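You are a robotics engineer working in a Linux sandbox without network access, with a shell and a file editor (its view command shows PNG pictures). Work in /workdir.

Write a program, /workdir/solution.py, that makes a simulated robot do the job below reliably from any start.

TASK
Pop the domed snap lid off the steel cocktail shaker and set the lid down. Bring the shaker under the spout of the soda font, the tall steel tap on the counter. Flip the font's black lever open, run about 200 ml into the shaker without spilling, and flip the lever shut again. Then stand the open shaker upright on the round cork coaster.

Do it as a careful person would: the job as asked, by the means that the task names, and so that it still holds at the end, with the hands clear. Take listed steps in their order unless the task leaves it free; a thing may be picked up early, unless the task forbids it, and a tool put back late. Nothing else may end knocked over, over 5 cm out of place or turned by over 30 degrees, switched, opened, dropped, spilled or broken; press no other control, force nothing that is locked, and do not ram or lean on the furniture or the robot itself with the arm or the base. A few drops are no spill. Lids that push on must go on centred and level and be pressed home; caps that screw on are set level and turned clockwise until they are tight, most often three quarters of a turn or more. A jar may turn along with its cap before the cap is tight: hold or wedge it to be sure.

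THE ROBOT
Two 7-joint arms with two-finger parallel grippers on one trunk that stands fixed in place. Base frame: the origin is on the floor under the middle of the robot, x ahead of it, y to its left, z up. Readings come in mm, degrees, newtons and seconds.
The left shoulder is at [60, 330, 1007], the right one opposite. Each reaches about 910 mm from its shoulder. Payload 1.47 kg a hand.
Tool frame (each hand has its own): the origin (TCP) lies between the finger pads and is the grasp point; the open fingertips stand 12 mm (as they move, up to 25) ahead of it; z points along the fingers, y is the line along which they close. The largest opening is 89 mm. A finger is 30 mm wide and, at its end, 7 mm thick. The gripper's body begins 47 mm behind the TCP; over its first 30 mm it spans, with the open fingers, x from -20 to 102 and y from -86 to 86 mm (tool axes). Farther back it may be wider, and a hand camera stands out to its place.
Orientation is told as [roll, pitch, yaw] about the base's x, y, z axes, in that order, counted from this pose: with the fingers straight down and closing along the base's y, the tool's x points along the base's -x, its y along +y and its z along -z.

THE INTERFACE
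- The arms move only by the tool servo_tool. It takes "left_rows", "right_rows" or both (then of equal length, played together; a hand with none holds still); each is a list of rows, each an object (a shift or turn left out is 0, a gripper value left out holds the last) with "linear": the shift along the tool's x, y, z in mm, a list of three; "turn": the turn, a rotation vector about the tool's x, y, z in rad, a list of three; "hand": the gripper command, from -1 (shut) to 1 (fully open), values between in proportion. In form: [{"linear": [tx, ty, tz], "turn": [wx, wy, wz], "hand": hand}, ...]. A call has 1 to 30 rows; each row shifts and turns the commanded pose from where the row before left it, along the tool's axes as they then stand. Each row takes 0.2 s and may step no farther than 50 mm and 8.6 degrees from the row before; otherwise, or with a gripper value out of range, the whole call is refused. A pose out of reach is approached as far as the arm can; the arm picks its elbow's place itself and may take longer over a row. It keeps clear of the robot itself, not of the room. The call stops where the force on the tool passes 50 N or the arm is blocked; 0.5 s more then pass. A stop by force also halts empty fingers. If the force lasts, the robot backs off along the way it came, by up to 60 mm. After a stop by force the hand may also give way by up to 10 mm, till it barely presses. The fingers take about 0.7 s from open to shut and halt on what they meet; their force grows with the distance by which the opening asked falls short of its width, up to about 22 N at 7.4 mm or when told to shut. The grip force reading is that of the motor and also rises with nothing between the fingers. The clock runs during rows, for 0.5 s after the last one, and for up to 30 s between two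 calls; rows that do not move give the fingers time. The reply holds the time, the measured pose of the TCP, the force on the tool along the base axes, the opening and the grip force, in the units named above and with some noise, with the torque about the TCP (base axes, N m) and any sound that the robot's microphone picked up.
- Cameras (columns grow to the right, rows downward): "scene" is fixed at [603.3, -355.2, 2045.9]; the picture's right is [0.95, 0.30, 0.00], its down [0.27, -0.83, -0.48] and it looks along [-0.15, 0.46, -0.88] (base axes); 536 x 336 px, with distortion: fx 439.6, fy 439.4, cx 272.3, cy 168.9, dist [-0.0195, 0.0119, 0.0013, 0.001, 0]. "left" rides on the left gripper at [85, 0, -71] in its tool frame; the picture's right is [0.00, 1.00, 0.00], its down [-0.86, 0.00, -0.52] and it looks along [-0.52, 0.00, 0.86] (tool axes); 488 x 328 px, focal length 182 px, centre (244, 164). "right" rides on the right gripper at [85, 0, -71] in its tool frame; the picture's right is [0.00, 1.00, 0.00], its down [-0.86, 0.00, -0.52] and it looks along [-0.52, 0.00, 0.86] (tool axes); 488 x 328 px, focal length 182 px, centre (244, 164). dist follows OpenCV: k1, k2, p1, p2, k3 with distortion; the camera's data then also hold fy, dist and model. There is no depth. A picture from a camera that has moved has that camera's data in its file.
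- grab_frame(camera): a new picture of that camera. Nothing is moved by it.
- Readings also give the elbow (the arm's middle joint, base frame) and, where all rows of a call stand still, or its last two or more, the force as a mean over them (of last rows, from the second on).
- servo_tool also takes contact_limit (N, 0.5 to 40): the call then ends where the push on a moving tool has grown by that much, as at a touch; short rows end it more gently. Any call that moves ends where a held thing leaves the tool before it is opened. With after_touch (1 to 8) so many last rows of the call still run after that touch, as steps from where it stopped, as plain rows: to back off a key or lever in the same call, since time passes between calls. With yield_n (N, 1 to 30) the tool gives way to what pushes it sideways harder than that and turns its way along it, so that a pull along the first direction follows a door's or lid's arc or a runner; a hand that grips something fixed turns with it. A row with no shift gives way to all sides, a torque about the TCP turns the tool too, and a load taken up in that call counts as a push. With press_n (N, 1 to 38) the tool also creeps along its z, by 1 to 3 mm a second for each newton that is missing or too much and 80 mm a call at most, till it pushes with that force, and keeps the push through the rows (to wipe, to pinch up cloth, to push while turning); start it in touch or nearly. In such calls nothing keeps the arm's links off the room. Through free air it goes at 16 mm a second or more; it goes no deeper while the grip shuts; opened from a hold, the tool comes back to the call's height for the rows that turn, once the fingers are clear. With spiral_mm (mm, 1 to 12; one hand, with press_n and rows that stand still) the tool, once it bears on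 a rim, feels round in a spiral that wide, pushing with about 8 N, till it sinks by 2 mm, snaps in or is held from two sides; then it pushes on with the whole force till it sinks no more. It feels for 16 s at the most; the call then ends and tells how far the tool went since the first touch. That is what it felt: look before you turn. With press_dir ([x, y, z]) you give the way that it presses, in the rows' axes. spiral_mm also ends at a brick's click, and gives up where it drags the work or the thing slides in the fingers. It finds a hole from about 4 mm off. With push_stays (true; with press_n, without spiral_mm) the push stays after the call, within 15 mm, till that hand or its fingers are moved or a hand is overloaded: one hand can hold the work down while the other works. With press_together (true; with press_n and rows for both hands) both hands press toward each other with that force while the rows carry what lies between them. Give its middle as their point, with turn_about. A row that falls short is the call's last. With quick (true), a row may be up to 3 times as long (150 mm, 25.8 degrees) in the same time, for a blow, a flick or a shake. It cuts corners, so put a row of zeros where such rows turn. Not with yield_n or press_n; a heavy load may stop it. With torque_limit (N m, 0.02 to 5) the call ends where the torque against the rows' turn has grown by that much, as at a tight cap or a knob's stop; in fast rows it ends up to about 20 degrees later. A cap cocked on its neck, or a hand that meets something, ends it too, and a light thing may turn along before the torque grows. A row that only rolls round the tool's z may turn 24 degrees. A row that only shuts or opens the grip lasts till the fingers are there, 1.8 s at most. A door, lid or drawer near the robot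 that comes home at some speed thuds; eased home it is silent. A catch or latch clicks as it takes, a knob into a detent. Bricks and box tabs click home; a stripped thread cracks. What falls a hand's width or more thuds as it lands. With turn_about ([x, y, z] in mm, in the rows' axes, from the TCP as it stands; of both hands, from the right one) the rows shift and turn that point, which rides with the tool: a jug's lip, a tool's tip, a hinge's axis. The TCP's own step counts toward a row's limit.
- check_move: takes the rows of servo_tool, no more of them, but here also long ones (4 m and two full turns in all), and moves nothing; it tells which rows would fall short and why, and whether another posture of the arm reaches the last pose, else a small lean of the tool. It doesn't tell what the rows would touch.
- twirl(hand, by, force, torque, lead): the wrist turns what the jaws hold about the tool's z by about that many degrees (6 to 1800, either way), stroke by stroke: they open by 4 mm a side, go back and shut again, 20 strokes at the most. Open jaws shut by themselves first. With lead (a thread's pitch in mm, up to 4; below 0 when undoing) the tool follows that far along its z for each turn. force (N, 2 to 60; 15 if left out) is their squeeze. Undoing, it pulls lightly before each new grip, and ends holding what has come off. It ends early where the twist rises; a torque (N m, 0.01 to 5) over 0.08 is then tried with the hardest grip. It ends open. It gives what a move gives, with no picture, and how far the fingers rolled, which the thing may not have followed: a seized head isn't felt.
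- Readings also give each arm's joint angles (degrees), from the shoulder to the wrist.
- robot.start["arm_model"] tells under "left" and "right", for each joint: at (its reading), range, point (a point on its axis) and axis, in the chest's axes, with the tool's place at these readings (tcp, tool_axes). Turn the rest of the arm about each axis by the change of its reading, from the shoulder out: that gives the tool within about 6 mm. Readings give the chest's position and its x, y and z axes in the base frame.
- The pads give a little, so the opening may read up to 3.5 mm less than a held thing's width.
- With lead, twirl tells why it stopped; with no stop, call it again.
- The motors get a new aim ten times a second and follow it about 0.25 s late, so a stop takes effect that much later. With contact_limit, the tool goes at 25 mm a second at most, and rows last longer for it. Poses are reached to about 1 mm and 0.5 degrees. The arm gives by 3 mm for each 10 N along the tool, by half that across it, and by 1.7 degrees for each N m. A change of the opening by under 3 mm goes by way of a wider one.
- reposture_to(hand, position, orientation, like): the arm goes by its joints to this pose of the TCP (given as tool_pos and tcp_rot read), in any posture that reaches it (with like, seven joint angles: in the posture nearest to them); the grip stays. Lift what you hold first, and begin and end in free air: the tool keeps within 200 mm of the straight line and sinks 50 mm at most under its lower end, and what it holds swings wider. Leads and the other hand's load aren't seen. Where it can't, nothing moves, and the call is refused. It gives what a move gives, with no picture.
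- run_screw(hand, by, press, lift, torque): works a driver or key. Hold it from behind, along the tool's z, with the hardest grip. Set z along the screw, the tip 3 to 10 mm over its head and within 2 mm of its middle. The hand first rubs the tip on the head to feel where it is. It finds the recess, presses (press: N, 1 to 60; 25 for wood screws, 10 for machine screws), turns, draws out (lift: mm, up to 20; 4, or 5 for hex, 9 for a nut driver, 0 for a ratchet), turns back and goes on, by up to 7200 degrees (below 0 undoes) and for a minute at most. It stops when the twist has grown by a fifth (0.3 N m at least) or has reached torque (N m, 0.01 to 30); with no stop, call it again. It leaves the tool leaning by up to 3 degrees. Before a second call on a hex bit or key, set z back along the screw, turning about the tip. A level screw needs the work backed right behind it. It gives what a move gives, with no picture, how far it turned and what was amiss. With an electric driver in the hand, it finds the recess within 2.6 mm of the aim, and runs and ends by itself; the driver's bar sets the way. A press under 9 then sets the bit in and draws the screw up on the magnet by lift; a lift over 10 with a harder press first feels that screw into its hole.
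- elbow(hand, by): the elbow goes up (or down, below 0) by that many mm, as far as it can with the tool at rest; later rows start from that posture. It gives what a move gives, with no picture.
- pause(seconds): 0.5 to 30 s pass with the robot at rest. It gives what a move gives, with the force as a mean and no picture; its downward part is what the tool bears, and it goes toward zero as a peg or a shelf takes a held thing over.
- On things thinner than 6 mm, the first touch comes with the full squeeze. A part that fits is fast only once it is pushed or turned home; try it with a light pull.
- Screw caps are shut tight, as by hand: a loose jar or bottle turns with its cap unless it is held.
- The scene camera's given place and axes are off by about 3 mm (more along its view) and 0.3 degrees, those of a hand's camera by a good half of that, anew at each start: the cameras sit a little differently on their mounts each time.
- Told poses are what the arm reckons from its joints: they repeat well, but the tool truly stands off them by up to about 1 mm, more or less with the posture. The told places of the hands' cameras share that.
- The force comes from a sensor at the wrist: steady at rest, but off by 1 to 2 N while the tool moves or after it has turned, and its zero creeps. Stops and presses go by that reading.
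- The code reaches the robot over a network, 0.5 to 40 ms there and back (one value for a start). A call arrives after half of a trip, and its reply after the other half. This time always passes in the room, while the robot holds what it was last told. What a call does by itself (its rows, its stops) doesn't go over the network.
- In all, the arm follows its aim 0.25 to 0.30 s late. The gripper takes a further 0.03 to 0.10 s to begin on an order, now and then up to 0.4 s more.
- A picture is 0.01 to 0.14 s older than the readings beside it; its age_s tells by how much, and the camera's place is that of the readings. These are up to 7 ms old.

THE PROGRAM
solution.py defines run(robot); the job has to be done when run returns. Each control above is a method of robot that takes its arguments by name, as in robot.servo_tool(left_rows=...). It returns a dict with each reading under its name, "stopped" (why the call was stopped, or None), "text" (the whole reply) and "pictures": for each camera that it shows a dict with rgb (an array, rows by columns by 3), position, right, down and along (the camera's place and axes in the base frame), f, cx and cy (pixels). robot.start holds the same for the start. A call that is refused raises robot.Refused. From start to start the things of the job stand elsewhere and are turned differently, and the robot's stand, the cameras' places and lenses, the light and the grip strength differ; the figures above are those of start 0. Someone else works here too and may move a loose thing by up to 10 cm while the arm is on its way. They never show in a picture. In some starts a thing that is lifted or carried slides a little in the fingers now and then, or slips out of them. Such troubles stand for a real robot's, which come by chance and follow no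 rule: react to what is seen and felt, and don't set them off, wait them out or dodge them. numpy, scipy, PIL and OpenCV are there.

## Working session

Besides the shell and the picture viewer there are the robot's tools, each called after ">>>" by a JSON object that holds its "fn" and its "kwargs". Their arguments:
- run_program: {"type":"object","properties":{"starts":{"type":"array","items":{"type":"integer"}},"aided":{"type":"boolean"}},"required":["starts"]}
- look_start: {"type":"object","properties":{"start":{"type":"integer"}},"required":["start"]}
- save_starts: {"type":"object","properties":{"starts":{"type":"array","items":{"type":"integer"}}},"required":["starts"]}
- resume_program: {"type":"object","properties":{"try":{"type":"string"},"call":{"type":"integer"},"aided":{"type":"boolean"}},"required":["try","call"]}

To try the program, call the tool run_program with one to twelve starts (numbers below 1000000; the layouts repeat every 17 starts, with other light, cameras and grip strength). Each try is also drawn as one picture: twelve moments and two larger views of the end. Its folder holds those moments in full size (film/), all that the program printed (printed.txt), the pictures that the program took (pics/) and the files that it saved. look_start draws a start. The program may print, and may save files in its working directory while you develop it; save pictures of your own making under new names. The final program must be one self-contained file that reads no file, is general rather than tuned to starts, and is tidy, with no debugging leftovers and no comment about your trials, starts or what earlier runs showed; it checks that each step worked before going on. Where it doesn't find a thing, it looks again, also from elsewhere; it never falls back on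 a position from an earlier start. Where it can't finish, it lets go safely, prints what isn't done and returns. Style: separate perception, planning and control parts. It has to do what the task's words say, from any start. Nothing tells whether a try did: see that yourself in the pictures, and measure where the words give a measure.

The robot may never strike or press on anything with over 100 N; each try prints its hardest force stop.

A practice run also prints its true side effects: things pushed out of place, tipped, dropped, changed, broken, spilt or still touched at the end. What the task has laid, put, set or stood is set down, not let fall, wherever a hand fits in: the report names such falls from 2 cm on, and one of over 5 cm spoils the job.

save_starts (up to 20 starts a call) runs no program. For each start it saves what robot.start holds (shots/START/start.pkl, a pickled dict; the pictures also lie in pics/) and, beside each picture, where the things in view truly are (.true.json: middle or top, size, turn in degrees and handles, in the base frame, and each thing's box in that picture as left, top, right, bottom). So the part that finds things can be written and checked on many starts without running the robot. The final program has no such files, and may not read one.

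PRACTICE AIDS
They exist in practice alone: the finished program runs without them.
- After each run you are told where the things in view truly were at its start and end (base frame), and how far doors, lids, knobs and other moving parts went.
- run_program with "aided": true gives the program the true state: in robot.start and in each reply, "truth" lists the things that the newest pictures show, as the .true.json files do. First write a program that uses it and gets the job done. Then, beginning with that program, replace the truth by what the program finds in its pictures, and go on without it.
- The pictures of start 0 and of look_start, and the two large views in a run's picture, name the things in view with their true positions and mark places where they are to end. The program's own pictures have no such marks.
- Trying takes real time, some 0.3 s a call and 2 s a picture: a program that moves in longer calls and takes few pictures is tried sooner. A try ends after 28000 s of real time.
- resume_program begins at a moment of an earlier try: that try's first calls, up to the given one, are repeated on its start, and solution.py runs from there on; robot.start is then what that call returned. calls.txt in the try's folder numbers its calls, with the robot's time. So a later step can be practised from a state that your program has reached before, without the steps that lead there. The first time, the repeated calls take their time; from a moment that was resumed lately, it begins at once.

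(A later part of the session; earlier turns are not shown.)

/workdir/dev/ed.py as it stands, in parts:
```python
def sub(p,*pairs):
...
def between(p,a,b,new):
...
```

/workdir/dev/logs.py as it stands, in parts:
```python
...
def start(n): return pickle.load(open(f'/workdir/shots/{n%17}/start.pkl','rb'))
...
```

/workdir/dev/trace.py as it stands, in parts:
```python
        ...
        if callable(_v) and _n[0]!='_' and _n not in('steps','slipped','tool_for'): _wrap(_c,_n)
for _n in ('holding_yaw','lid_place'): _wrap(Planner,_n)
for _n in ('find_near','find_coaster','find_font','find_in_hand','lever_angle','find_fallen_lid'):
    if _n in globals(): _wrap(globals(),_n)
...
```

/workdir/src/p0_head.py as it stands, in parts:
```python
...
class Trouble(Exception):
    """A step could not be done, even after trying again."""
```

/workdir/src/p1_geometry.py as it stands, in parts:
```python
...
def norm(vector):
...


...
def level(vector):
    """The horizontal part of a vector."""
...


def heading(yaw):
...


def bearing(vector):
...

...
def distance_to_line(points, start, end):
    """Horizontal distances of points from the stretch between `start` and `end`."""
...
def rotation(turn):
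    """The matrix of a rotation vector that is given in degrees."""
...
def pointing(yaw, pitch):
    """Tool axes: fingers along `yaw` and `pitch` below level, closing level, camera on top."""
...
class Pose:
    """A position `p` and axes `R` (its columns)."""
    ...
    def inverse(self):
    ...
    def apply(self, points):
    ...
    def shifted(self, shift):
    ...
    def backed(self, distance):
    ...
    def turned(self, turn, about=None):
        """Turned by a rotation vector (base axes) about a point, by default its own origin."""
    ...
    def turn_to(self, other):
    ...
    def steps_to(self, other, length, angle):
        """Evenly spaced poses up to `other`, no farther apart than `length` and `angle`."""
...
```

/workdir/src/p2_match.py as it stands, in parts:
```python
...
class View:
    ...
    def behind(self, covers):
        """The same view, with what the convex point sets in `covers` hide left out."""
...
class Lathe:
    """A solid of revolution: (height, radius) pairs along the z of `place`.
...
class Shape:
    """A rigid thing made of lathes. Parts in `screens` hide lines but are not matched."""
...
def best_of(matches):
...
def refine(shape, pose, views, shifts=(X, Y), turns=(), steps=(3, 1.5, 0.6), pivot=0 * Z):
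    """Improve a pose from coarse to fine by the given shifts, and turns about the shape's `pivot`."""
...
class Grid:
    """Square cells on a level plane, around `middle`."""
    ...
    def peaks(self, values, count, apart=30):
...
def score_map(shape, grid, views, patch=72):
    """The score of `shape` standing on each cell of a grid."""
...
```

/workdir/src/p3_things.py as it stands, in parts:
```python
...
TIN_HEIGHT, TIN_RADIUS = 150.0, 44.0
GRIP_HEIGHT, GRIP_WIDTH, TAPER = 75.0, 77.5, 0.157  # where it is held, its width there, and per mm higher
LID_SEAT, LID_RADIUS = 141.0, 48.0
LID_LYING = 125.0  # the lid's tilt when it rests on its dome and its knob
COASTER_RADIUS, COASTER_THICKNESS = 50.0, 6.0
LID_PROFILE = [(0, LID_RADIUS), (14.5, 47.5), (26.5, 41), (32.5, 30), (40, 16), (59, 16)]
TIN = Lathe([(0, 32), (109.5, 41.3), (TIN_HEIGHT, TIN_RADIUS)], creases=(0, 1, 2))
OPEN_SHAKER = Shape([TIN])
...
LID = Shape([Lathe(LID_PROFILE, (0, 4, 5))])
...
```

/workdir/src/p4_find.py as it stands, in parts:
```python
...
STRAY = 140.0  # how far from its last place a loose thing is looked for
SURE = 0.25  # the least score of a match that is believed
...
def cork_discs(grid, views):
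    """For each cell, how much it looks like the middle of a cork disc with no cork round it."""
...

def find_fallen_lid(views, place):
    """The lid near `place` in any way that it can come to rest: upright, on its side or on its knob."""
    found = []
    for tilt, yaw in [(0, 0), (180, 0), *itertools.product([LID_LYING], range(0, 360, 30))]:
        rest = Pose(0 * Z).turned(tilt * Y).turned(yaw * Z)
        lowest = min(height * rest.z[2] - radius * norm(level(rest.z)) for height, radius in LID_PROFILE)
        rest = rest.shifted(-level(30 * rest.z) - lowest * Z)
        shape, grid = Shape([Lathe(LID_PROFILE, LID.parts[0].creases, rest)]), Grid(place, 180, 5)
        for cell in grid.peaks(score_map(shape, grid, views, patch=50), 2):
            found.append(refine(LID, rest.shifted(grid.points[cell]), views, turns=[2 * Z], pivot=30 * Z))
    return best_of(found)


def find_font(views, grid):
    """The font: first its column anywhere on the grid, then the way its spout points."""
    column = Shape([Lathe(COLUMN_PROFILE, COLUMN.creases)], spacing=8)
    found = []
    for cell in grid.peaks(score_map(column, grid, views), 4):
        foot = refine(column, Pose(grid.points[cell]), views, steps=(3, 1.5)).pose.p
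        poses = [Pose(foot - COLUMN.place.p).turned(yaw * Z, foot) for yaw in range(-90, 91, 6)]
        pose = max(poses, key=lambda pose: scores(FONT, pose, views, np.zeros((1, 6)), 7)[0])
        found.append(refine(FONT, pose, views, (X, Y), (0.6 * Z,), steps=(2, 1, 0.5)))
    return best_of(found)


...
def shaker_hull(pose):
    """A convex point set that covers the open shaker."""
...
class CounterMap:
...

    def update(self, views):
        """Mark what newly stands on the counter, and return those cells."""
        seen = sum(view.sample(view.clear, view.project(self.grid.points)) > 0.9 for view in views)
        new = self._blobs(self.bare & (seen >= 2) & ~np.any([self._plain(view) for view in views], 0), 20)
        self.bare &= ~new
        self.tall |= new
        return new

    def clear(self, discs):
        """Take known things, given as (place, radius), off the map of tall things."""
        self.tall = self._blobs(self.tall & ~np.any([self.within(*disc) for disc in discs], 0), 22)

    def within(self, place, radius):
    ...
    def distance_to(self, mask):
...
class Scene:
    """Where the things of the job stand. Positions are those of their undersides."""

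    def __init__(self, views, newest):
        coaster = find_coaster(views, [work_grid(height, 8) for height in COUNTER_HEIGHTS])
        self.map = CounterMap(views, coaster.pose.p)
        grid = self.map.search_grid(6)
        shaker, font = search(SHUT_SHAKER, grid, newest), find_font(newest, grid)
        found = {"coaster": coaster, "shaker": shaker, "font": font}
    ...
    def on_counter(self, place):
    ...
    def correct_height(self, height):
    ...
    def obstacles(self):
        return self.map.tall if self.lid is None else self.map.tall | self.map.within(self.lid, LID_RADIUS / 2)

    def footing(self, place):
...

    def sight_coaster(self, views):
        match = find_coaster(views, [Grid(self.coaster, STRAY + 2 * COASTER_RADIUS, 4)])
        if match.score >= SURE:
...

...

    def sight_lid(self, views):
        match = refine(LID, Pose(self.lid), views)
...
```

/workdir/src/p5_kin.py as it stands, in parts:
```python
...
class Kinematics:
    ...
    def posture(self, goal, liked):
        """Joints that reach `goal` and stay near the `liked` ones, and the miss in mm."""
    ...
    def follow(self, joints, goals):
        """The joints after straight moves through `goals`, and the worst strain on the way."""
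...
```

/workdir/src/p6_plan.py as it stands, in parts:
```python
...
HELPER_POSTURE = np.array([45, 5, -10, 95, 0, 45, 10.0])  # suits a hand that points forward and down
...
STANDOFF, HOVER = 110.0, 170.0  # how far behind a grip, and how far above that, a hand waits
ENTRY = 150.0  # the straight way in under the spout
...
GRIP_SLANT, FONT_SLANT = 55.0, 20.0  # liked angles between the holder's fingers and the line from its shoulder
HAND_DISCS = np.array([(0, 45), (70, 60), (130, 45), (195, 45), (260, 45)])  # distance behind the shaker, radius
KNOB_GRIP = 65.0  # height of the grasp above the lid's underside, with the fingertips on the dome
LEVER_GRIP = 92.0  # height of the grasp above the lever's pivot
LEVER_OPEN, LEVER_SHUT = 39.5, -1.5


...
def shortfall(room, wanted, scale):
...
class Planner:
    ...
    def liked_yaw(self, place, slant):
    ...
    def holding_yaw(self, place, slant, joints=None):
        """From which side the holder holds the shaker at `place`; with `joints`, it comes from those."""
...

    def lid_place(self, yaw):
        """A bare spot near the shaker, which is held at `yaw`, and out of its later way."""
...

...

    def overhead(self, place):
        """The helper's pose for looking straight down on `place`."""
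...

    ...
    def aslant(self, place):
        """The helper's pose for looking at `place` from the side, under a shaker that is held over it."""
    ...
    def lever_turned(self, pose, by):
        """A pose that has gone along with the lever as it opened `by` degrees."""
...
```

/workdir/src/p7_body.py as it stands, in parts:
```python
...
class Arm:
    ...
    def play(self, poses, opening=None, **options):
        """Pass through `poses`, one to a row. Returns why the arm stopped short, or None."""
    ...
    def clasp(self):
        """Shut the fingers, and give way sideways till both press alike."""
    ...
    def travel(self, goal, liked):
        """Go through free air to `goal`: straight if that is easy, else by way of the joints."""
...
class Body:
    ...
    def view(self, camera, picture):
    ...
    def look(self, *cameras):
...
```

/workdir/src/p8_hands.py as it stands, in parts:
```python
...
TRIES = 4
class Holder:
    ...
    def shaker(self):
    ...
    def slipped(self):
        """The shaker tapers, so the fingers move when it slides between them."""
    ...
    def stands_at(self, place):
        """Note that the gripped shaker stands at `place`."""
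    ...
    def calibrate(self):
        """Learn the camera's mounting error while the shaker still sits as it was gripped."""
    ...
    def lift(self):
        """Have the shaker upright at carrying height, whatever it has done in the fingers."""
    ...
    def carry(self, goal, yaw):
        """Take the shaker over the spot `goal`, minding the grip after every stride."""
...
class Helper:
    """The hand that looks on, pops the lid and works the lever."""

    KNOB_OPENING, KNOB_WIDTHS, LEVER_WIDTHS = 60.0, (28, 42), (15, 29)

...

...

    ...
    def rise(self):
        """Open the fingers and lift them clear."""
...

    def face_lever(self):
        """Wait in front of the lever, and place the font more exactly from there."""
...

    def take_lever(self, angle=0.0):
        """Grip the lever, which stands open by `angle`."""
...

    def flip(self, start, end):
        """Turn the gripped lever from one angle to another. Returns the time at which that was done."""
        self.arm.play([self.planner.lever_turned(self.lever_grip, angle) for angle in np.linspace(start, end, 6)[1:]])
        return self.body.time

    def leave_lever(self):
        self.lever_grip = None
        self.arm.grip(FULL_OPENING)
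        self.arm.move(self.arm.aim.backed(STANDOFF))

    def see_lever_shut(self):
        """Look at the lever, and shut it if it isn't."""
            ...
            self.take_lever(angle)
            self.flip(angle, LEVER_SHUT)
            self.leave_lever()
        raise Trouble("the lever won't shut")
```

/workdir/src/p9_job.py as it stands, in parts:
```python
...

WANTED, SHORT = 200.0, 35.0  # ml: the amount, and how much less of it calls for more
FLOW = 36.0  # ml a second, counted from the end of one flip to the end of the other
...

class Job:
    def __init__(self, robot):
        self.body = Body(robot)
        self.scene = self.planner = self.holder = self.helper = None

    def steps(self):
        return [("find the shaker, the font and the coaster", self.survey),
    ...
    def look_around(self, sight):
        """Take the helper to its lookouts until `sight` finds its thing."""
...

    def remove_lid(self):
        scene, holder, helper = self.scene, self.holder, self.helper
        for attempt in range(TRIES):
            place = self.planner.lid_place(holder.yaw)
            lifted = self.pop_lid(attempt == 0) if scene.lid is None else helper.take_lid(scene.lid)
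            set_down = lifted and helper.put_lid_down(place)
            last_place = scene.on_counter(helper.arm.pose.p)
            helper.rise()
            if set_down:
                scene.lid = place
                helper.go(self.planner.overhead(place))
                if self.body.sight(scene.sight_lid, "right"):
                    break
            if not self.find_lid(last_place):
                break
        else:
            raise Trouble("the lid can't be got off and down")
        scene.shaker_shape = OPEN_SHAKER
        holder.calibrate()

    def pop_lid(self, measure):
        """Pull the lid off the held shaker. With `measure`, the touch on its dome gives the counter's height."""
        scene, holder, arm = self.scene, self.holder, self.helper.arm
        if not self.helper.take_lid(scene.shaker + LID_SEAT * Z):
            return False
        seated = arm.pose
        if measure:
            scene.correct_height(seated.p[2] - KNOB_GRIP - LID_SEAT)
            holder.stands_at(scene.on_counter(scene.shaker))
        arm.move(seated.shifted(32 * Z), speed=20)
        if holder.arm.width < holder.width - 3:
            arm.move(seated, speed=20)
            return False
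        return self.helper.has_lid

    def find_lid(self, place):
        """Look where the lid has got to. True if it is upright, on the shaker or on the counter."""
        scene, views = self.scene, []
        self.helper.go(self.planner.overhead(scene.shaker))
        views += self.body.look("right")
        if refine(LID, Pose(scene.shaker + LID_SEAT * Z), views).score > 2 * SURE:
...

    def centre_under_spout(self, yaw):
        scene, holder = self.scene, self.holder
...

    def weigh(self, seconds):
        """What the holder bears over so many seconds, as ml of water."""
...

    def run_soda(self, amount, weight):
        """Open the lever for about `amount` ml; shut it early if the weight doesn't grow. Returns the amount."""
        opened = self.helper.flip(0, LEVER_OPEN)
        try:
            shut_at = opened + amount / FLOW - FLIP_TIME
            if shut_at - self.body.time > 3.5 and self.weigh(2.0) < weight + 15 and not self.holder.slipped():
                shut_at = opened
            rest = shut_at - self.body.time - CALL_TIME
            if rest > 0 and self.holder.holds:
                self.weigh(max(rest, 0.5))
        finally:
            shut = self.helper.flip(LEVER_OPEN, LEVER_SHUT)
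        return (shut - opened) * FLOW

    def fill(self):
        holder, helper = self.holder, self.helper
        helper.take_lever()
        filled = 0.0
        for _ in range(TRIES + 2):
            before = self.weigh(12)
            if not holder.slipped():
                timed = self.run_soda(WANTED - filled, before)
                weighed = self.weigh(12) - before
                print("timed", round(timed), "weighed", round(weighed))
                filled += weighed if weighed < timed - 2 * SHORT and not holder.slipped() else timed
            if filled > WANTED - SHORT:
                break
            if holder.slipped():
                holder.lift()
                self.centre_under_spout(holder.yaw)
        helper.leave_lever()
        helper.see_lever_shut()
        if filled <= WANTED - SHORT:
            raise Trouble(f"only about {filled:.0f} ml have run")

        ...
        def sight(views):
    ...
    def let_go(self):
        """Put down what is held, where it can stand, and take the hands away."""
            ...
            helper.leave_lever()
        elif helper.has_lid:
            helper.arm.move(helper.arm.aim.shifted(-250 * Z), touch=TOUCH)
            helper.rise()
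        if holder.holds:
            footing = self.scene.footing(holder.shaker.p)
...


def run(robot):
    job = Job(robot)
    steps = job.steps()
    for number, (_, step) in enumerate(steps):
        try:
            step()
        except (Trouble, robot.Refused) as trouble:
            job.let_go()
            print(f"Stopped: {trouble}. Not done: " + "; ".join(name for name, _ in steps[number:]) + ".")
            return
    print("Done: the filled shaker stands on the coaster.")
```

```bash
cd /workdir && cp -r src /workdir/dev/src_v1 && python3 - <<'E'
exec(open('dev/ed.py').read())
sub('p3_things.py',
("LID_SEAT, LID_RADIUS = 141.0, 48.0\n","LID_SEAT, LID_RADIUS, LID_HEIGHT, LID_MIDDLE = 141.0, 48.0, 59.0, 25 * Z\n"),
("(40, 16), (59, 16)]","(40, 16), (LID_HEIGHT, 16)]"))
between('p4_find.py',"def find_fallen_lid(","def find_font(",'''def refine_lid(pose, views):
    return refine(LID, pose, views, turns=[2 * Z] if abs(pose.z[2]) < 0.9 else [], pivot=LID_MIDDLE)


def find_fallen_lid(views, grid, vacant):
    """The lid on the `vacant` cells of a grid, however it has come to rest: upright, on its knob or on its side."""
    vacant = vacant & (cork_discs(grid, views) < SURE)
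    found = []
    for tilt, yaw in [(0, 0), (180, 180), *itertools.product([LID_LYING], range(0, 360, 30))]:
        rest = Pose(0 * Z).turned(tilt * Y).turned(yaw * Z)
        lowest = min(height * rest.z[2] - radius * norm(level(rest.z)) for height, radius in LID_PROFILE)
        rest = rest.shifted(-level(rest.apply(LID_MIDDLE)) - lowest * Z)
        shape = Shape([Lathe(LID_PROFILE, LID.parts[0].creases, rest)])
        for cell in grid.peaks(vacant * score_map(shape, grid, views, patch=50), 2):
            found.append(refine_lid(rest.shifted(grid.points[cell]), views))
    return best_of(found)


''')
between('p4_find.py',"    def update(self, views):","    def clear(self","")
sub('p4_find.py',
('''"""Where the things of the job stand. Positions are those of their undersides."""''',
 '''"""Where the things of the job stand: the places of their undersides, and the poses of the font and the loose lid."""'''),
('''        return self.map.tall if self.lid is None else self.map.tall | self.map.within(self.lid, LID_RADIUS / 2)
''','''        if self.lid is None:
            return self.map.tall
        bulk = LID_RADIUS / 2 if self.lid.z[2] > 0.9 else LID_RADIUS  # upright, only its knob and dome are in the way
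        return self.map.tall | self.map.within(self.lid.apply(LID_MIDDLE), bulk)
'''))
between('p4_find.py',"    def sight_lid(self, views):",None,'''    def sight_lid(self, views, expected):
        match = refine_lid(expected, views)
        self.lid = match.pose if match.score >= SURE else None
        return self.lid is not None

    def search_lid(self, views, place, reach, shaker):
        """Find the fallen lid within `reach` of `place`; the open shaker has the pose `shaker`."""
        grid = Grid(self.on_counter(place), reach, 5)
        vacant = np.linalg.norm((grid.points - shaker.p)[..., :2], axis=2) > TIN_RADIUS + 20
        match = find_fallen_lid([view.behind([shaker_hull(shaker)]) for view in views], grid, vacant)
        self.lid = match.pose if match.score >= SURE else None
        return self.lid is not None


''')

sub('p6_plan.py',
('''KNOB_GRIP = 65.0  # height of the grasp above the lid's underside, with the fingertips on the dome
''','''HAND_BALLS = np.array([(0, 0, -5, 30), (0, -35, -60, 40), (0, 35, -60, 40), (70, 0, -85, 40), (0, 0, -135, 55),
                       (0, 0, -210, 65)])  # middles in the tool frame, and radii
HOLDER_TOP = 185.0  # how high the shaker and the hand that holds it reach
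KNOB_GRIP = 65.0  # height of the grasp above the lid's underside, with the fingertips on the dome
KNOB_OPENING, RIM_OPENING = 60.0, 30.0
RIM_PINCHES = [Pose((4.5, side * (LID_RADIUS - 1.5), -1), rotation(35 * Y) @ rotation(roll * Z)).backed(24)
               for side in (-1, 1) for roll in (0, 180)]  # grips on the lid's skirt, in the lid's frame
LID_LIFT = 36.0
'''),
("LEVER_OPEN, LEVER_SHUT = 39.5, -1.5\n",'''LEVER_OPEN = 39.0

LidMove = namedtuple("LidMove", "grip end opening rest")  # the tool's two poses, its opening, the lid's last pose
'''))
between('p6_plan.py',"    def lid_place(self, yaw):","    def overhead(",'''    def lid_place(self, lid, shaker, yaw):
        """A bare spot near `lid`, out of the later way of the shaker, which is now held at `shaker` and `yaw`."""
        scene, counter = self.scene, self.scene.map
        cells = counter.grid.points
        entry = scene.font.p - ENTRY * heading(self.liked_yaw(scene.font.p, FONT_SLANT))
        hand_at_coaster = scene.coaster - 300 * heading(self.liked_yaw(scene.coaster, GRIP_SLANT))
        lanes = itertools.pairwise([shaker, entry, scene.font.p, entry, scene.coaster, hand_at_coaster])
        aside = np.min([distance_to_line(cells, *lane) for lane in lanes], 0)
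        room = counter.distance_to(~counter.bare | counter.within(scene.coaster, COASTER_RADIUS))
        reach = np.linalg.norm((cells - self.helper.shoulder)[..., :2], axis=2)
        wrists = cells + 150 * (self.helper.shoulder - cells) / reach[..., None].clip(1)
        apart = np.min([distance_to_line(shaker - back * heading(yaw), cells, wrists) for back in HAND_DISCS[:, 0]], 0)
        cost = (np.linalg.norm((cells - lid)[..., :2], axis=2) / 150
                + shortfall(room, LID_RADIUS + 10, 6) + shortfall(aside, 105, 25)
                + shortfall(counter.distance_to(~counter.top), 120, 50))
        cost[(apart < 125) | (reach < 320) | (reach > 780) | (room < 25)] = np.inf
        if np.isinf(cost.min()):
            raise Trouble("there is no room for the lid")
        return scene.on_counter(cells[np.unravel_index(cost.argmin(), cost.shape)])

    def knob_move(self, lid, place, turn=0.0):
        """Taking an upright lid by its knob from one place to another."""
        def grip(point):
            yaw = bearing(point - self.helper.shoulder) + turn
            return Pose(point + KNOB_GRIP * Z - 5 * heading(yaw), pointing(yaw, 55))

        return LidMove(grip(lid), grip(place), KNOB_OPENING, Pose(place))

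    def lid_rescue(self, shaker, yaw):
        """How the fallen lid is picked up and set down: upright, or else on its knob. None if no way is free."""
        lid, counter = self.scene.lid, self.scene.map
        place = self.lid_place(lid.p, shaker, yaw)
        if lid.z[2] > 0.9:
            moves = [self.knob_move(lid.p, place, turn) for turn in (0, 30, -30, 60, -60)]
        else:
            rests = [Pose(place + LID_HEIGHT * Z).turned(180 * Y).turned(turn * Z) for turn in range(0, 360, 45)]
            moves = [LidMove(lid @ pinch, rest @ pinch, RIM_OPENING, rest) for pinch in RIM_PINCHES for rest in rests]
        holder = [counter.within(shaker - back * heading(yaw), radius + 10) for back, radius in HAND_DISCS]
        room = counter.distance_to(np.any([counter.tall, *holder], 0))

        def cost(move):
            carried = move.grip.shifted(LID_LIFT * Z).steps_to(move.end.shifted(LID_LIFT * Z), 40, 30)
            way = [move.grip.shifted(HOVER * Z), move.grip, *carried, move.end]
            balls = np.vstack([HAND_BALLS, [*move.end.inverse().apply(move.rest.apply(LID_MIDDLE)), 20]])
            middles = np.array([pose.apply(balls[:, :3]) for pose in way])
            low = middles[..., 2] - balls[:, 3] < self.scene.height + HOLDER_TOP
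            if (low & (room[counter.grid.cell(middles)] < balls[:, 3])).any():
                return np.inf
            strain = self.helper.follow(self.helper.posture(way[0], HELPER_POSTURE)[0], way)[1]
            return strain + norm(move.grip.turn_to(move.end)) / 400

        costs = [cost(move) for move in moves]
        return moves[np.argmin(costs)] if min(costs) < 1.3 else None

''')

between('p8_hands.py',"    KNOB_OPENING, KNOB_WIDTHS, LEVER_WIDTHS","    def face_lever(",'''    KNOB_WIDTHS, RIM_WIDTHS, LEVER_WIDTHS = (28, 42), (0.5, 10), (15, 29)

    def __init__(self, body, scene, planner):
        self.body, self.arm, self.scene, self.planner = body, body.right, scene, planner
        self.lid_move = self.lever_grip = None

    def go(self, goal):
        self.arm.travel(goal, HELPER_POSTURE)

    @property
    def has_lid(self):
        if self.lid_move is None:
            return False
        least, most = self.KNOB_WIDTHS if self.lid_move.opening == KNOB_OPENING else self.RIM_WIDTHS
        return least < self.arm.width < most

    def take_lid(self, move):
        """From above, grip the lid as `move` says."""
        self.lid_move = move
        self.arm.move(move.grip.shifted(45 * Z), opening=move.opening)
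        if not self.arm.move(move.grip.shifted(-4 * Z), touch=TOUCH) or self.arm.pose.p[2] < move.grip.p[2] + 4:
            self.arm.clasp()
        return self.has_lid

    def put_lid_down(self):
        """Carry the lid over its place and lower it till it stands. False if it left the fingers before."""
        arm, end = self.arm, self.lid_move.end
        height = max(self.lid_move.grip.p[2], end.p[2]) + LID_LIFT
        for pose, speed in ((Pose(level(arm.aim.p) + height * Z, arm.aim.R), 40),
                            (Pose(level(end.p) + height * Z, end.R), 120), (end.shifted(LID_LIFT * Z), 120)):
            if arm.move(pose, speed) or not self.has_lid:
                return False
        for _ in range(3):
            if arm.move(end.shifted(-10 * Z), speed=15, touch=TOUCH - 1) and arm.pose.p[2] < end.p[2] + 22:
                break
        return self.has_lid

    def leave_lid(self):
        """Open the fingers and lift them clear."""
        self.arm.grip(self.lid_move.opening)
        self.lid_move = None
        height = max(self.arm.aim.p[2] + 40, self.scene.height + 290)
        self.arm.move(Pose(level(self.arm.aim.p) + height * Z, self.arm.aim.R))
        self.arm.grip(FULL_OPENING)

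''')
between('p8_hands.py',"    def flip(self, start, end):","    def leave_lever(",'''    def flip(self, start, end):
        """Turn the gripped lever from one angle to another."""
        self.arm.play([self.planner.lever_turned(self.lever_grip, angle) for angle in np.linspace(start, end, 6)[1:]])

    def shut_lever(self, angle):
        """Flip the gripped lever back from `angle`, and ease it against its stop."""
        self.flip(angle, 1)
        self.arm.move(self.planner.lever_turned(self.lever_grip, -2), speed=10, touch=TOUCH + 1)

''')
sub('p8_hands.py',("            self.flip(angle, LEVER_SHUT)\n","            self.shut_lever(angle)\n"))

between('p9_job.py',"WANTED, SHORT =","class Job:",'''WANTED, SHORT = 200.0, 30.0  # ml: the amount, and how much less of it calls for more
FLOW = 36.0  # ml a second, counted from the start of one flip to the start of the other
ML_PER_NEWTON, WEIGHING_ERROR = 102.0, 100.0
CALL_TIME = 0.5  # what a call adds to a pause


''')
sub('p9_job.py',("self.holder = self.helper = None\n","self.holder = self.helper = None\n        self.flaws = []\n"))
between('p9_job.py',"    def remove_lid(self):","    def centre_under_spout(",'''    def remove_lid(self):
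        scene, holder, helper = self.scene, self.holder, self.helper
        for attempt in range(TRIES):
            place = self.planner.lid_place(scene.shaker, scene.shaker, holder.yaw)
            last_place = self.set_lid_down(self.pop_lid(place, attempt == 0))
            if scene.lid is not None:
                break
            helper.go(self.planner.overhead(scene.shaker))
            if refine(LID, Pose(scene.shaker + LID_SEAT * Z), self.body.look("right")).score < 2 * SURE:
                break
        else:
            raise Trouble("the lid won't come off")
        scene.shaker_shape = OPEN_SHAKER
        holder.calibrate()
        if scene.lid is None and not self.rescue_lid(last_place):
            self.flaws.append("the lid fell and could not be set down properly")

    def pop_lid(self, place, measure):
        """Pull the lid off the held shaker. With `measure`, the touch on its dome gives the counter's height."""
        scene, holder, helper = self.scene, self.holder, self.helper
        if not helper.take_lid(self.planner.knob_move(scene.shaker + LID_SEAT * Z, place)):
            return False
        seated = helper.arm.pose
        if measure:
            scene.correct_height(seated.p[2] - KNOB_GRIP - LID_SEAT)
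            holder.stands_at(scene.on_counter(scene.shaker))
            helper.lid_move = self.planner.knob_move(scene.shaker + LID_SEAT * Z, scene.on_counter(place))
        helper.arm.move(seated.shifted(LID_LIFT * Z), speed=20)
        if holder.arm.width < holder.width - 3:
            helper.arm.move(seated, speed=20)
            return False
        return helper.has_lid

    def set_lid_down(self, gripped):
        """Finish the helper's move with the lid, and look whether it stands. Returns where the hand let go."""
        scene, helper = self.scene, self.helper
        rest, scene.lid = helper.lid_move.rest, None
        carried = gripped and helper.put_lid_down()
        last_place = scene.on_counter(helper.arm.pose.p)
        helper.leave_lid()
        if carried:
            helper.go(self.planner.overhead(scene.on_counter(rest.p)))
            scene.sight_lid(self.body.look("right"), rest)
        return last_place

    def find_lid(self, place):
        """Look for the fallen lid, first round `place`, then farther off."""
        scene, views = self.scene, []
        for pose in self.planner.aslant(place), self.planner.overhead(place):
            self.helper.go(pose)
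            views += self.body.look("right")
        return (scene.search_lid(views + self.body.look("left", "scene"), place, 1.5 * STRAY, self.holder.shaker)
                or self.look_around(lambda more: scene.search_lid(views + more, place, 3 * STRAY, self.holder.shaker)))

    def rescue_lid(self, place):
        """Pick up the lid, which fell near `place`, and set it down. If need be, the shaker makes way."""
        scene, holder, helper = self.scene, self.holder, self.helper
        for _ in range(TRIES):
            if not self.find_lid(place):
                return False
            move = self.planner.lid_rescue(holder.shaker.p, holder.yaw)
            if move is None:
                self.bring_to_font()
                move = self.planner.lid_rescue(holder.shaker.p, holder.yaw)
            if move is None:
                return False
            helper.go(move.grip.shifted(HOVER * Z))
            helper.arm.move(move.grip.shifted(45 * Z), opening=move.opening, touch=TOUCH)
            expected = scene.lid
            if scene.sight_lid(self.body.look("right"), expected):
                move = move._replace(grip=scene.lid @ expected.inverse() @ move.grip)
            place = self.set_lid_down(helper.take_lid(move))
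            if scene.lid is not None:
                return True
        self.find_lid(place)
        return False

    def bring_to_font(self):
        """Carry the shaker to where the straight way in under the spout begins."""
        scene, holder = self.scene, self.holder
        yaw = self.planner.holding_yaw(scene.font.p, FONT_SLANT, holder.arm.joints)
        holder.lift()
        holder.carry(scene.font.p - ENTRY * heading(yaw), yaw)
        holder.lift()

    def bring_to_spout(self):
        self.helper.face_lever()
        self.bring_to_font()
        self.body.sight(self.scene.sight_font, "right", "left")
        self.centre_under_spout(self.holder.yaw)

''')
between('p9_job.py',"    def run_soda(","    def sight_coaster(",'''    def run_soda(self, amount, weight):
        """Open the lever for about `amount` ml; shut it early if the `weight` doesn't grow. Returns the amount."""
        opened = self.body.time
        shut_at = opened + amount / FLOW
        try:
            self.helper.flip(0, LEVER_OPEN)
            if shut_at - self.body.time > 3.5 and self.weigh(2.0) < weight + 10 and not self.holder.slipped():
                shut_at = opened
            rest = shut_at - self.body.time - CALL_TIME
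            if rest > 0 and self.holder.holds:
                self.weigh(max(rest, 0.5))
        finally:
            timed = (self.body.time - opened) * FLOW
            self.helper.shut_lever(LEVER_OPEN)
        weighed = self.weigh(8) - weight
        return timed if weighed > timed - WEIGHING_ERROR or self.holder.slipped() else max(weighed, 0.0)

    def fill(self):
        holder, helper = self.holder, self.helper
        filled = 0.0
        for _ in range(TRIES):
            helper.take_lever()
            weight = self.weigh(8)
            if not holder.slipped():
                filled += self.run_soda(WANTED - filled, weight)
            helper.leave_lever()
            helper.see_lever_shut()
            if filled > WANTED - SHORT:
                return
            holder.lift()
            self.centre_under_spout(holder.yaw)
        raise Trouble(f"only about {filled:.0f} ml have run")

''')
sub('p9_job.py',
('''        elif helper.has_lid:
            helper.arm.move(helper.arm.aim.shifted(-250 * Z), touch=TOUCH)
            helper.rise()
''','''        elif helper.lid_move is not None:
            if helper.has_lid:
                helper.arm.move(helper.arm.aim.shifted(-250 * Z), touch=TOUCH)
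            helper.leave_lid()
'''))
between('p9_job.py',"def run(robot):",None,'''def run(robot):
    job = Job(robot)
    steps = job.steps()
    for number, (_, step) in enumerate(steps):
        try:
            step()
        except (Trouble, robot.Refused) as trouble:
            job.let_go()
            print(f"Stopped: {trouble}. Not done: " + "; ".join(name for name, _ in steps[number:]) + ".")
            break
    else:
        print("The filled shaker stands on the coaster.")
    for flaw in job.flaws:
        print(f"Not done as asked: {flaw}.")
''')
E
sed -i "s/for _n in ('holding_yaw','lid_place')/for _n in ('holding_yaw','lid_place','lid_rescue')/; s/'lever_angle','find_fallen_lid'/'lever_angle','find_fallen_lid'/" dev/trace.py
cat > dev/drop.py <<'E'


# ---- dev: drop the lid on purpose once, then stop after the lid step
_put=Helper.put_lid_down; _once=[True]
def _drop(s):
    if not _once[0]: return _put(s)
    _once[0]=False
    rng=np.random.default_rng(int(abs(s.body.robot.start['pictures']['scene']['position'][0])*1000))
    arm,end=s.arm,s.lid_move.end
    p=level(end.p)+arm.aim.p[2]*Z+[rng.uniform(0,110),rng.uniform(-70,0),0]
    arm.move(Pose(p,end.R).turned(rng.uniform(20,50)*rng.choice([-1,1])*heading(rng.uniform(0,180))))
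    arm.grip(60)
    return False
Helper.put_lid_down=_drop
_steps=Job.steps
Job.steps=lambda s:_steps(s)[:3]
E
dev/mk.sh
```

```text
1618 solution.py
```

>>> {"fn": "run_program", "kwargs": {"starts": [13,17,18,19,20,21], "aided": true}}

```text
start 13: the program ran to its end; ended at 185 s after 119 calls; force stops 0; side effects: none; picture: runs/018_start13/film.png
truly, at the start (base frame, mm): cocktail shaker middle [360.0, 70.0, 975.0], turned -90.0 degrees; coaster middle [330.0, -130.0, 903.0], turned -90.0 degrees; shaker lid middle [360.0, 70.0, 1069.0], turned -90.0 degrees; yellow-banded cup middle [490.0, 350.0, 941.0], turned -90.0 degrees; green-banded cup middle [515.0, 470.0, 941.0], turned -90.0 degrees; muddler middle [485.0, 200.0, 914.0], turned -82.0 degrees; red-banded cup middle [500.0, 600.0, 941.0], turned -90.0 degrees
truly, at the end (base frame, mm): cocktail shaker middle [332.0, -131.0, 981.0], turned -124.0 degrees; coaster middle [330.0, -130.0, 903.0], turned -90.0 degrees; shaker lid middle [277.0, -25.0, 929.0], turned -83.0 degrees; guest card middle [480.0, 0.0, 900.0], turned -1.0 degrees; guest card middle [500.0, -100.0, 900.0], turned 8.0 degrees; guest card middle [470.0, -200.0, 900.0], turned 17.0 degrees; muddler middle [485.0, 200.0, 914.0], turned -82.0 degrees; soda font lever middle [765.0, -120.0, 1246.0], turned to 0.0 degrees (shut 0.0, open 40.0); drip tray grate middle [710.0, -120.0, 911.0], turned -90.0 degrees; soda font drip tray middle [710.0, -120.0, 909.0], turned -90.0 degrees; syrup pump middle [811.0, 100.0, 1115.0], slid to -0.0 (shut 0.0, open 20.0)
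truly, parts that move: soda font lever turns from 0 (shut) to 40 (open) degrees: 0 at the start, 0 to 38.3 on the way, 0 at the end; syrup pump slides from 0 (shut) to 20 (open) mm: -0 at the start, -0 to -0 on the way, -0 at the end
The filled shaker stands on the coaster.

start 17: the program ran to its end; ended at 210 s after 133 calls; force stops 0; side effects: none; picture: runs/018_start17/film.png
truly, at the start (base frame, mm): cocktail shaker middle [360.0, 170.0, 975.0], turned -90.0 degrees; coaster middle [330.0, -30.0, 903.0], turned -90.0 degrees; shaker lid middle [360.0, 170.0, 1069.0], turned -90.0 degrees; guest card middle [470.0, -100.0, 900.0], turned 17.0 degrees
truly, at the end (base frame, mm): cocktail shaker middle [329.0, -31.0, 981.0], turned -138.0 degrees; coaster middle [330.0, -30.0, 903.0], turned -90.0 degrees; guest card middle [480.0, 100.0, 900.0], turned -1.0 degrees; guest card middle [500.0, 0.0, 900.0], turned 8.0 degrees; shaker lid middle [266.0, 85.0, 929.0], turned -89.0 degrees; guest card middle [470.0, -100.0, 900.0], turned 17.0 degrees; muddler middle [485.0, 300.0, 914.0], turned -82.0 degrees; soda font lever middle [765.0, -20.0, 1246.0], turned to 0.0 degrees (shut 0.0, open 40.0); drip tray grate middle [710.0, -20.0, 911.0], turned -90.0 degrees; soda font drip tray middle [710.0, -20.0, 909.0], turned -90.0 degrees; syrup pump middle [811.0, 200.0, 1115.0], slid to -0.0 (shut 0.0, open 20.0)
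truly, parts that move: soda font lever turns from 0 (shut) to 40 (open) degrees: 0 at the start, 0 to 38.6 on the way, 0 at the end; syrup pump slides from 0 (shut) to 20 (open) mm: -0 at the start, -0 to -0 on the way, -0 at the end
The filled shaker stands on the coaster.

start 18: the program ran to its end; ended at 199 s after 129 calls; force stops 0; side effects: none; picture: runs/018_start18/film.png
truly, at the start (base frame, mm): cocktail shaker middle [360.0, 120.0, 975.0], turned -90.0 degrees; coaster middle [330.0, -80.0, 903.0], turned -90.0 degrees; shaker lid middle [360.0, 120.0, 1069.0], turned -90.0 degrees; yellow-banded cup middle [490.0, 400.0, 941.0], turned -90.0 degrees; muddler middle [485.0, 250.0, 914.0], turned -82.0 degrees; green-banded cup middle [515.0, 520.0, 941.0], turned -90.0 degrees; guest card middle [470.0, -150.0, 900.0], turned 17.0 degrees
truly, at the end (base frame, mm): cocktail shaker middle [332.0, -79.0, 981.0], turned -122.0 degrees; coaster middle [330.0, -80.0, 903.0], turned -90.0 degrees; shaker lid middle [271.0, 32.0, 929.0], turned -91.0 degrees; guest card middle [480.0, 50.0, 900.0], turned -1.0 degrees; guest card middle [500.0, -50.0, 900.0], turned 8.0 degrees; guest card middle [470.0, -150.0, 900.0], turned 17.0 degrees; muddler middle [485.0, 250.0, 914.0], turned -82.0 degrees; soda font lever middle [765.0, -70.0, 1246.0], turned to 0.1 degrees (shut 0.0, open 40.0); drip tray grate middle [710.0, -70.0, 911.0], turned -90.0 degrees; soda font drip tray middle [710.0, -70.0, 909.0], turned -90.0 degrees; syrup pump middle [811.0, 150.0, 1115.0], slid to -0.0 (shut 0.0, open 20.0)
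truly, parts that move: soda font lever turns from 0 (shut) to 40 (open) degrees: 0 at the start, 0 to 38.8 on the way, 0.1 at the end; syrup pump slides from 0 (shut) to 20 (open) mm: -0 at the start, -0 to -0 on the way, -0 at the end
The filled shaker stands on the coaster.

start 19: the program ran to its end; ended at 195 s after 119 calls; force stops 0; side effects: none; picture: runs/018_start19/film.png
truly, at the start (base frame, mm): cocktail shaker middle [360.0, 70.0, 975.0], turned -90.0 degrees; coaster middle [330.0, -130.0, 903.0], turned -90.0 degrees; shaker lid middle [360.0, 70.0, 1069.0], turned -90.0 degrees; yellow-banded cup middle [490.0, 350.0, 941.0], turned -90.0 degrees; green-banded cup middle [515.0, 470.0, 941.0], turned -90.0 degrees; muddler middle [485.0, 200.0, 914.0], turned -82.0 degrees; red-banded cup middle [500.0, 600.0, 941.0], turned -90.0 degrees
truly, at the end (base frame, mm): cocktail shaker middle [330.0, -128.0, 981.0], turned -118.0 degrees; coaster middle [330.0, -130.0, 903.0], turned -90.0 degrees; shaker lid middle [266.0, -12.0, 929.0], turned -85.0 degrees; guest card middle [480.0, 0.0, 900.0], turned -1.0 degrees; guest card middle [500.0, -100.0, 900.0], turned 8.0 degrees; guest card middle [470.0, -200.0, 900.0], turned 17.0 degrees; muddler middle [485.0, 200.0, 914.0], turned -82.0 degrees; soda font lever middle [765.0, -120.0, 1246.0], turned to 0.1 degrees (shut 0.0, open 40.0); drip tray grate middle [710.0, -120.0, 911.0], turned -90.0 degrees; soda font drip tray middle [710.0, -120.0, 909.0], turned -90.0 degrees
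truly, parts that move: soda font lever turns from 0 (shut) to 40 (open) degrees: 0 at the start, 0 to 38.3 on the way, 0.1 at the end; syrup pump slides from 0 (shut) to 20 (open) mm: -0 at the start, -0 to -0 on the way, -0 at the end
The filled shaker stands on the coaster.

start 20: the program ran to its end; ended at 64 s after 41 calls; force stops 0; side effects: none; picture: runs/018_start20/film.png
truly, at the start (base frame, mm): cocktail shaker middle [360.0, 170.0, 975.0], turned -90.0 degrees; coaster middle [330.0, -30.0, 903.0], turned -90.0 degrees; shaker lid middle [360.0, 170.0, 1069.0], turned -90.0 degrees; guest card middle [470.0, -100.0, 900.0], turned 17.0 degrees
truly, at the end (base frame, mm): cocktail shaker middle [360.0, 169.0, 975.0], turned -90.0 degrees; coaster middle [330.0, -30.0, 903.0], turned -90.0 degrees; muddler middle [485.0, 300.0, 914.0], turned -82.0 degrees; yellow-banded cup middle [490.0, 450.0, 941.0], turned -90.0 degrees; syrup pump middle [811.0, 200.0, 1115.0], slid to -0.0 (shut 0.0, open 20.0); guest card middle [480.0, 100.0, 900.0], turned -1.0 degrees; shaker lid middle [596.0, 207.0, 929.0], turned -104.0 degrees; soda font lever middle [765.0, -20.0, 1246.0], turned to 0.0 degrees (shut 0.0, open 40.0); lid middle [840.0, 380.0, 1118.0], turned -98.0 degrees; syrup pump bottle middle [830.0, 200.0, 991.0], turned -90.0 degrees; guest card middle [500.0, 0.0, 900.0], turned 8.0 degrees; green-banded cup middle [515.0, 570.0, 941.0], turned -90.0 degrees; grenadine bottle middle [840.0, 380.0, 1011.0], turned -98.0 degrees; drip tray grate middle [710.0, -20.0, 911.0], turned -90.0 degrees; soda font drip tray middle [710.0, -20.0, 909.0], turned -90.0 degrees; lid middle [840.0, 510.0, 1129.0], turned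 -85.0 degrees
truly, parts that move: soda font lever turns from 0 (shut) to 40 (open) degrees: 0 at the start, 0 to 0 on the way, 0 at the end; syrup pump slides from 0 (shut) to 20 (open) mm: -0 at the start, -0 to -0 on the way, -0 at the end
Stopped: the right arm can't get to where it is needed. Not done: pop the lid off and set it down; bring the shaker under the spout; run the soda and shut the lever; stand the shaker on the coaster.

start 21: the program ran to its end; ended at 209 s after 138 calls; force stops 0; side effects: none; picture: runs/018_start21/film.png
truly, at the start (base frame, mm): cocktail shaker middle [460.0, 120.0, 975.0], turned -90.0 degrees; coaster middle [430.0, -80.0, 903.0], turned -90.0 degrees; shaker lid middle [460.0, 120.0, 1069.0], turned -90.0 degrees; yellow-banded cup middle [590.0, 400.0, 941.0], turned -90.0 degrees; muddler middle [585.0, 250.0, 914.0], turned -82.0 degrees; guest card middle [570.0, -150.0, 900.0], turned 17.0 degrees
truly, at the end (base frame, mm): cocktail shaker middle [430.0, -79.0, 981.0], turned -103.0 degrees; coaster middle [430.0, -80.0, 903.0], turned -90.0 degrees; shaker lid middle [363.0, 42.0, 929.0], turned -85.0 degrees; guest card middle [580.0, 50.0, 900.0], turned -1.0 degrees; guest card middle [600.0, -50.0, 900.0], turned 8.0 degrees; guest card middle [570.0, -150.0, 900.0], turned 17.0 degrees; muddler middle [585.0, 250.0, 914.0], turned -82.0 degrees; soda font lever middle [865.0, -70.0, 1246.0], turned to 0.0 degrees (shut 0.0, open 40.0); drip tray grate middle [810.0, -70.0, 911.0], turned -90.0 degrees
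truly, parts that move: soda font lever turns from 0 (shut) to 40 (open) degrees: 0 at the start, 0 to 38.7 on the way, 0 at the end; syrup pump slides from 0 (shut) to 20 (open) mm: -0 at the start, -0 to -0 on the way, -0 at the end
The filled shaker stands on the coaster.
```

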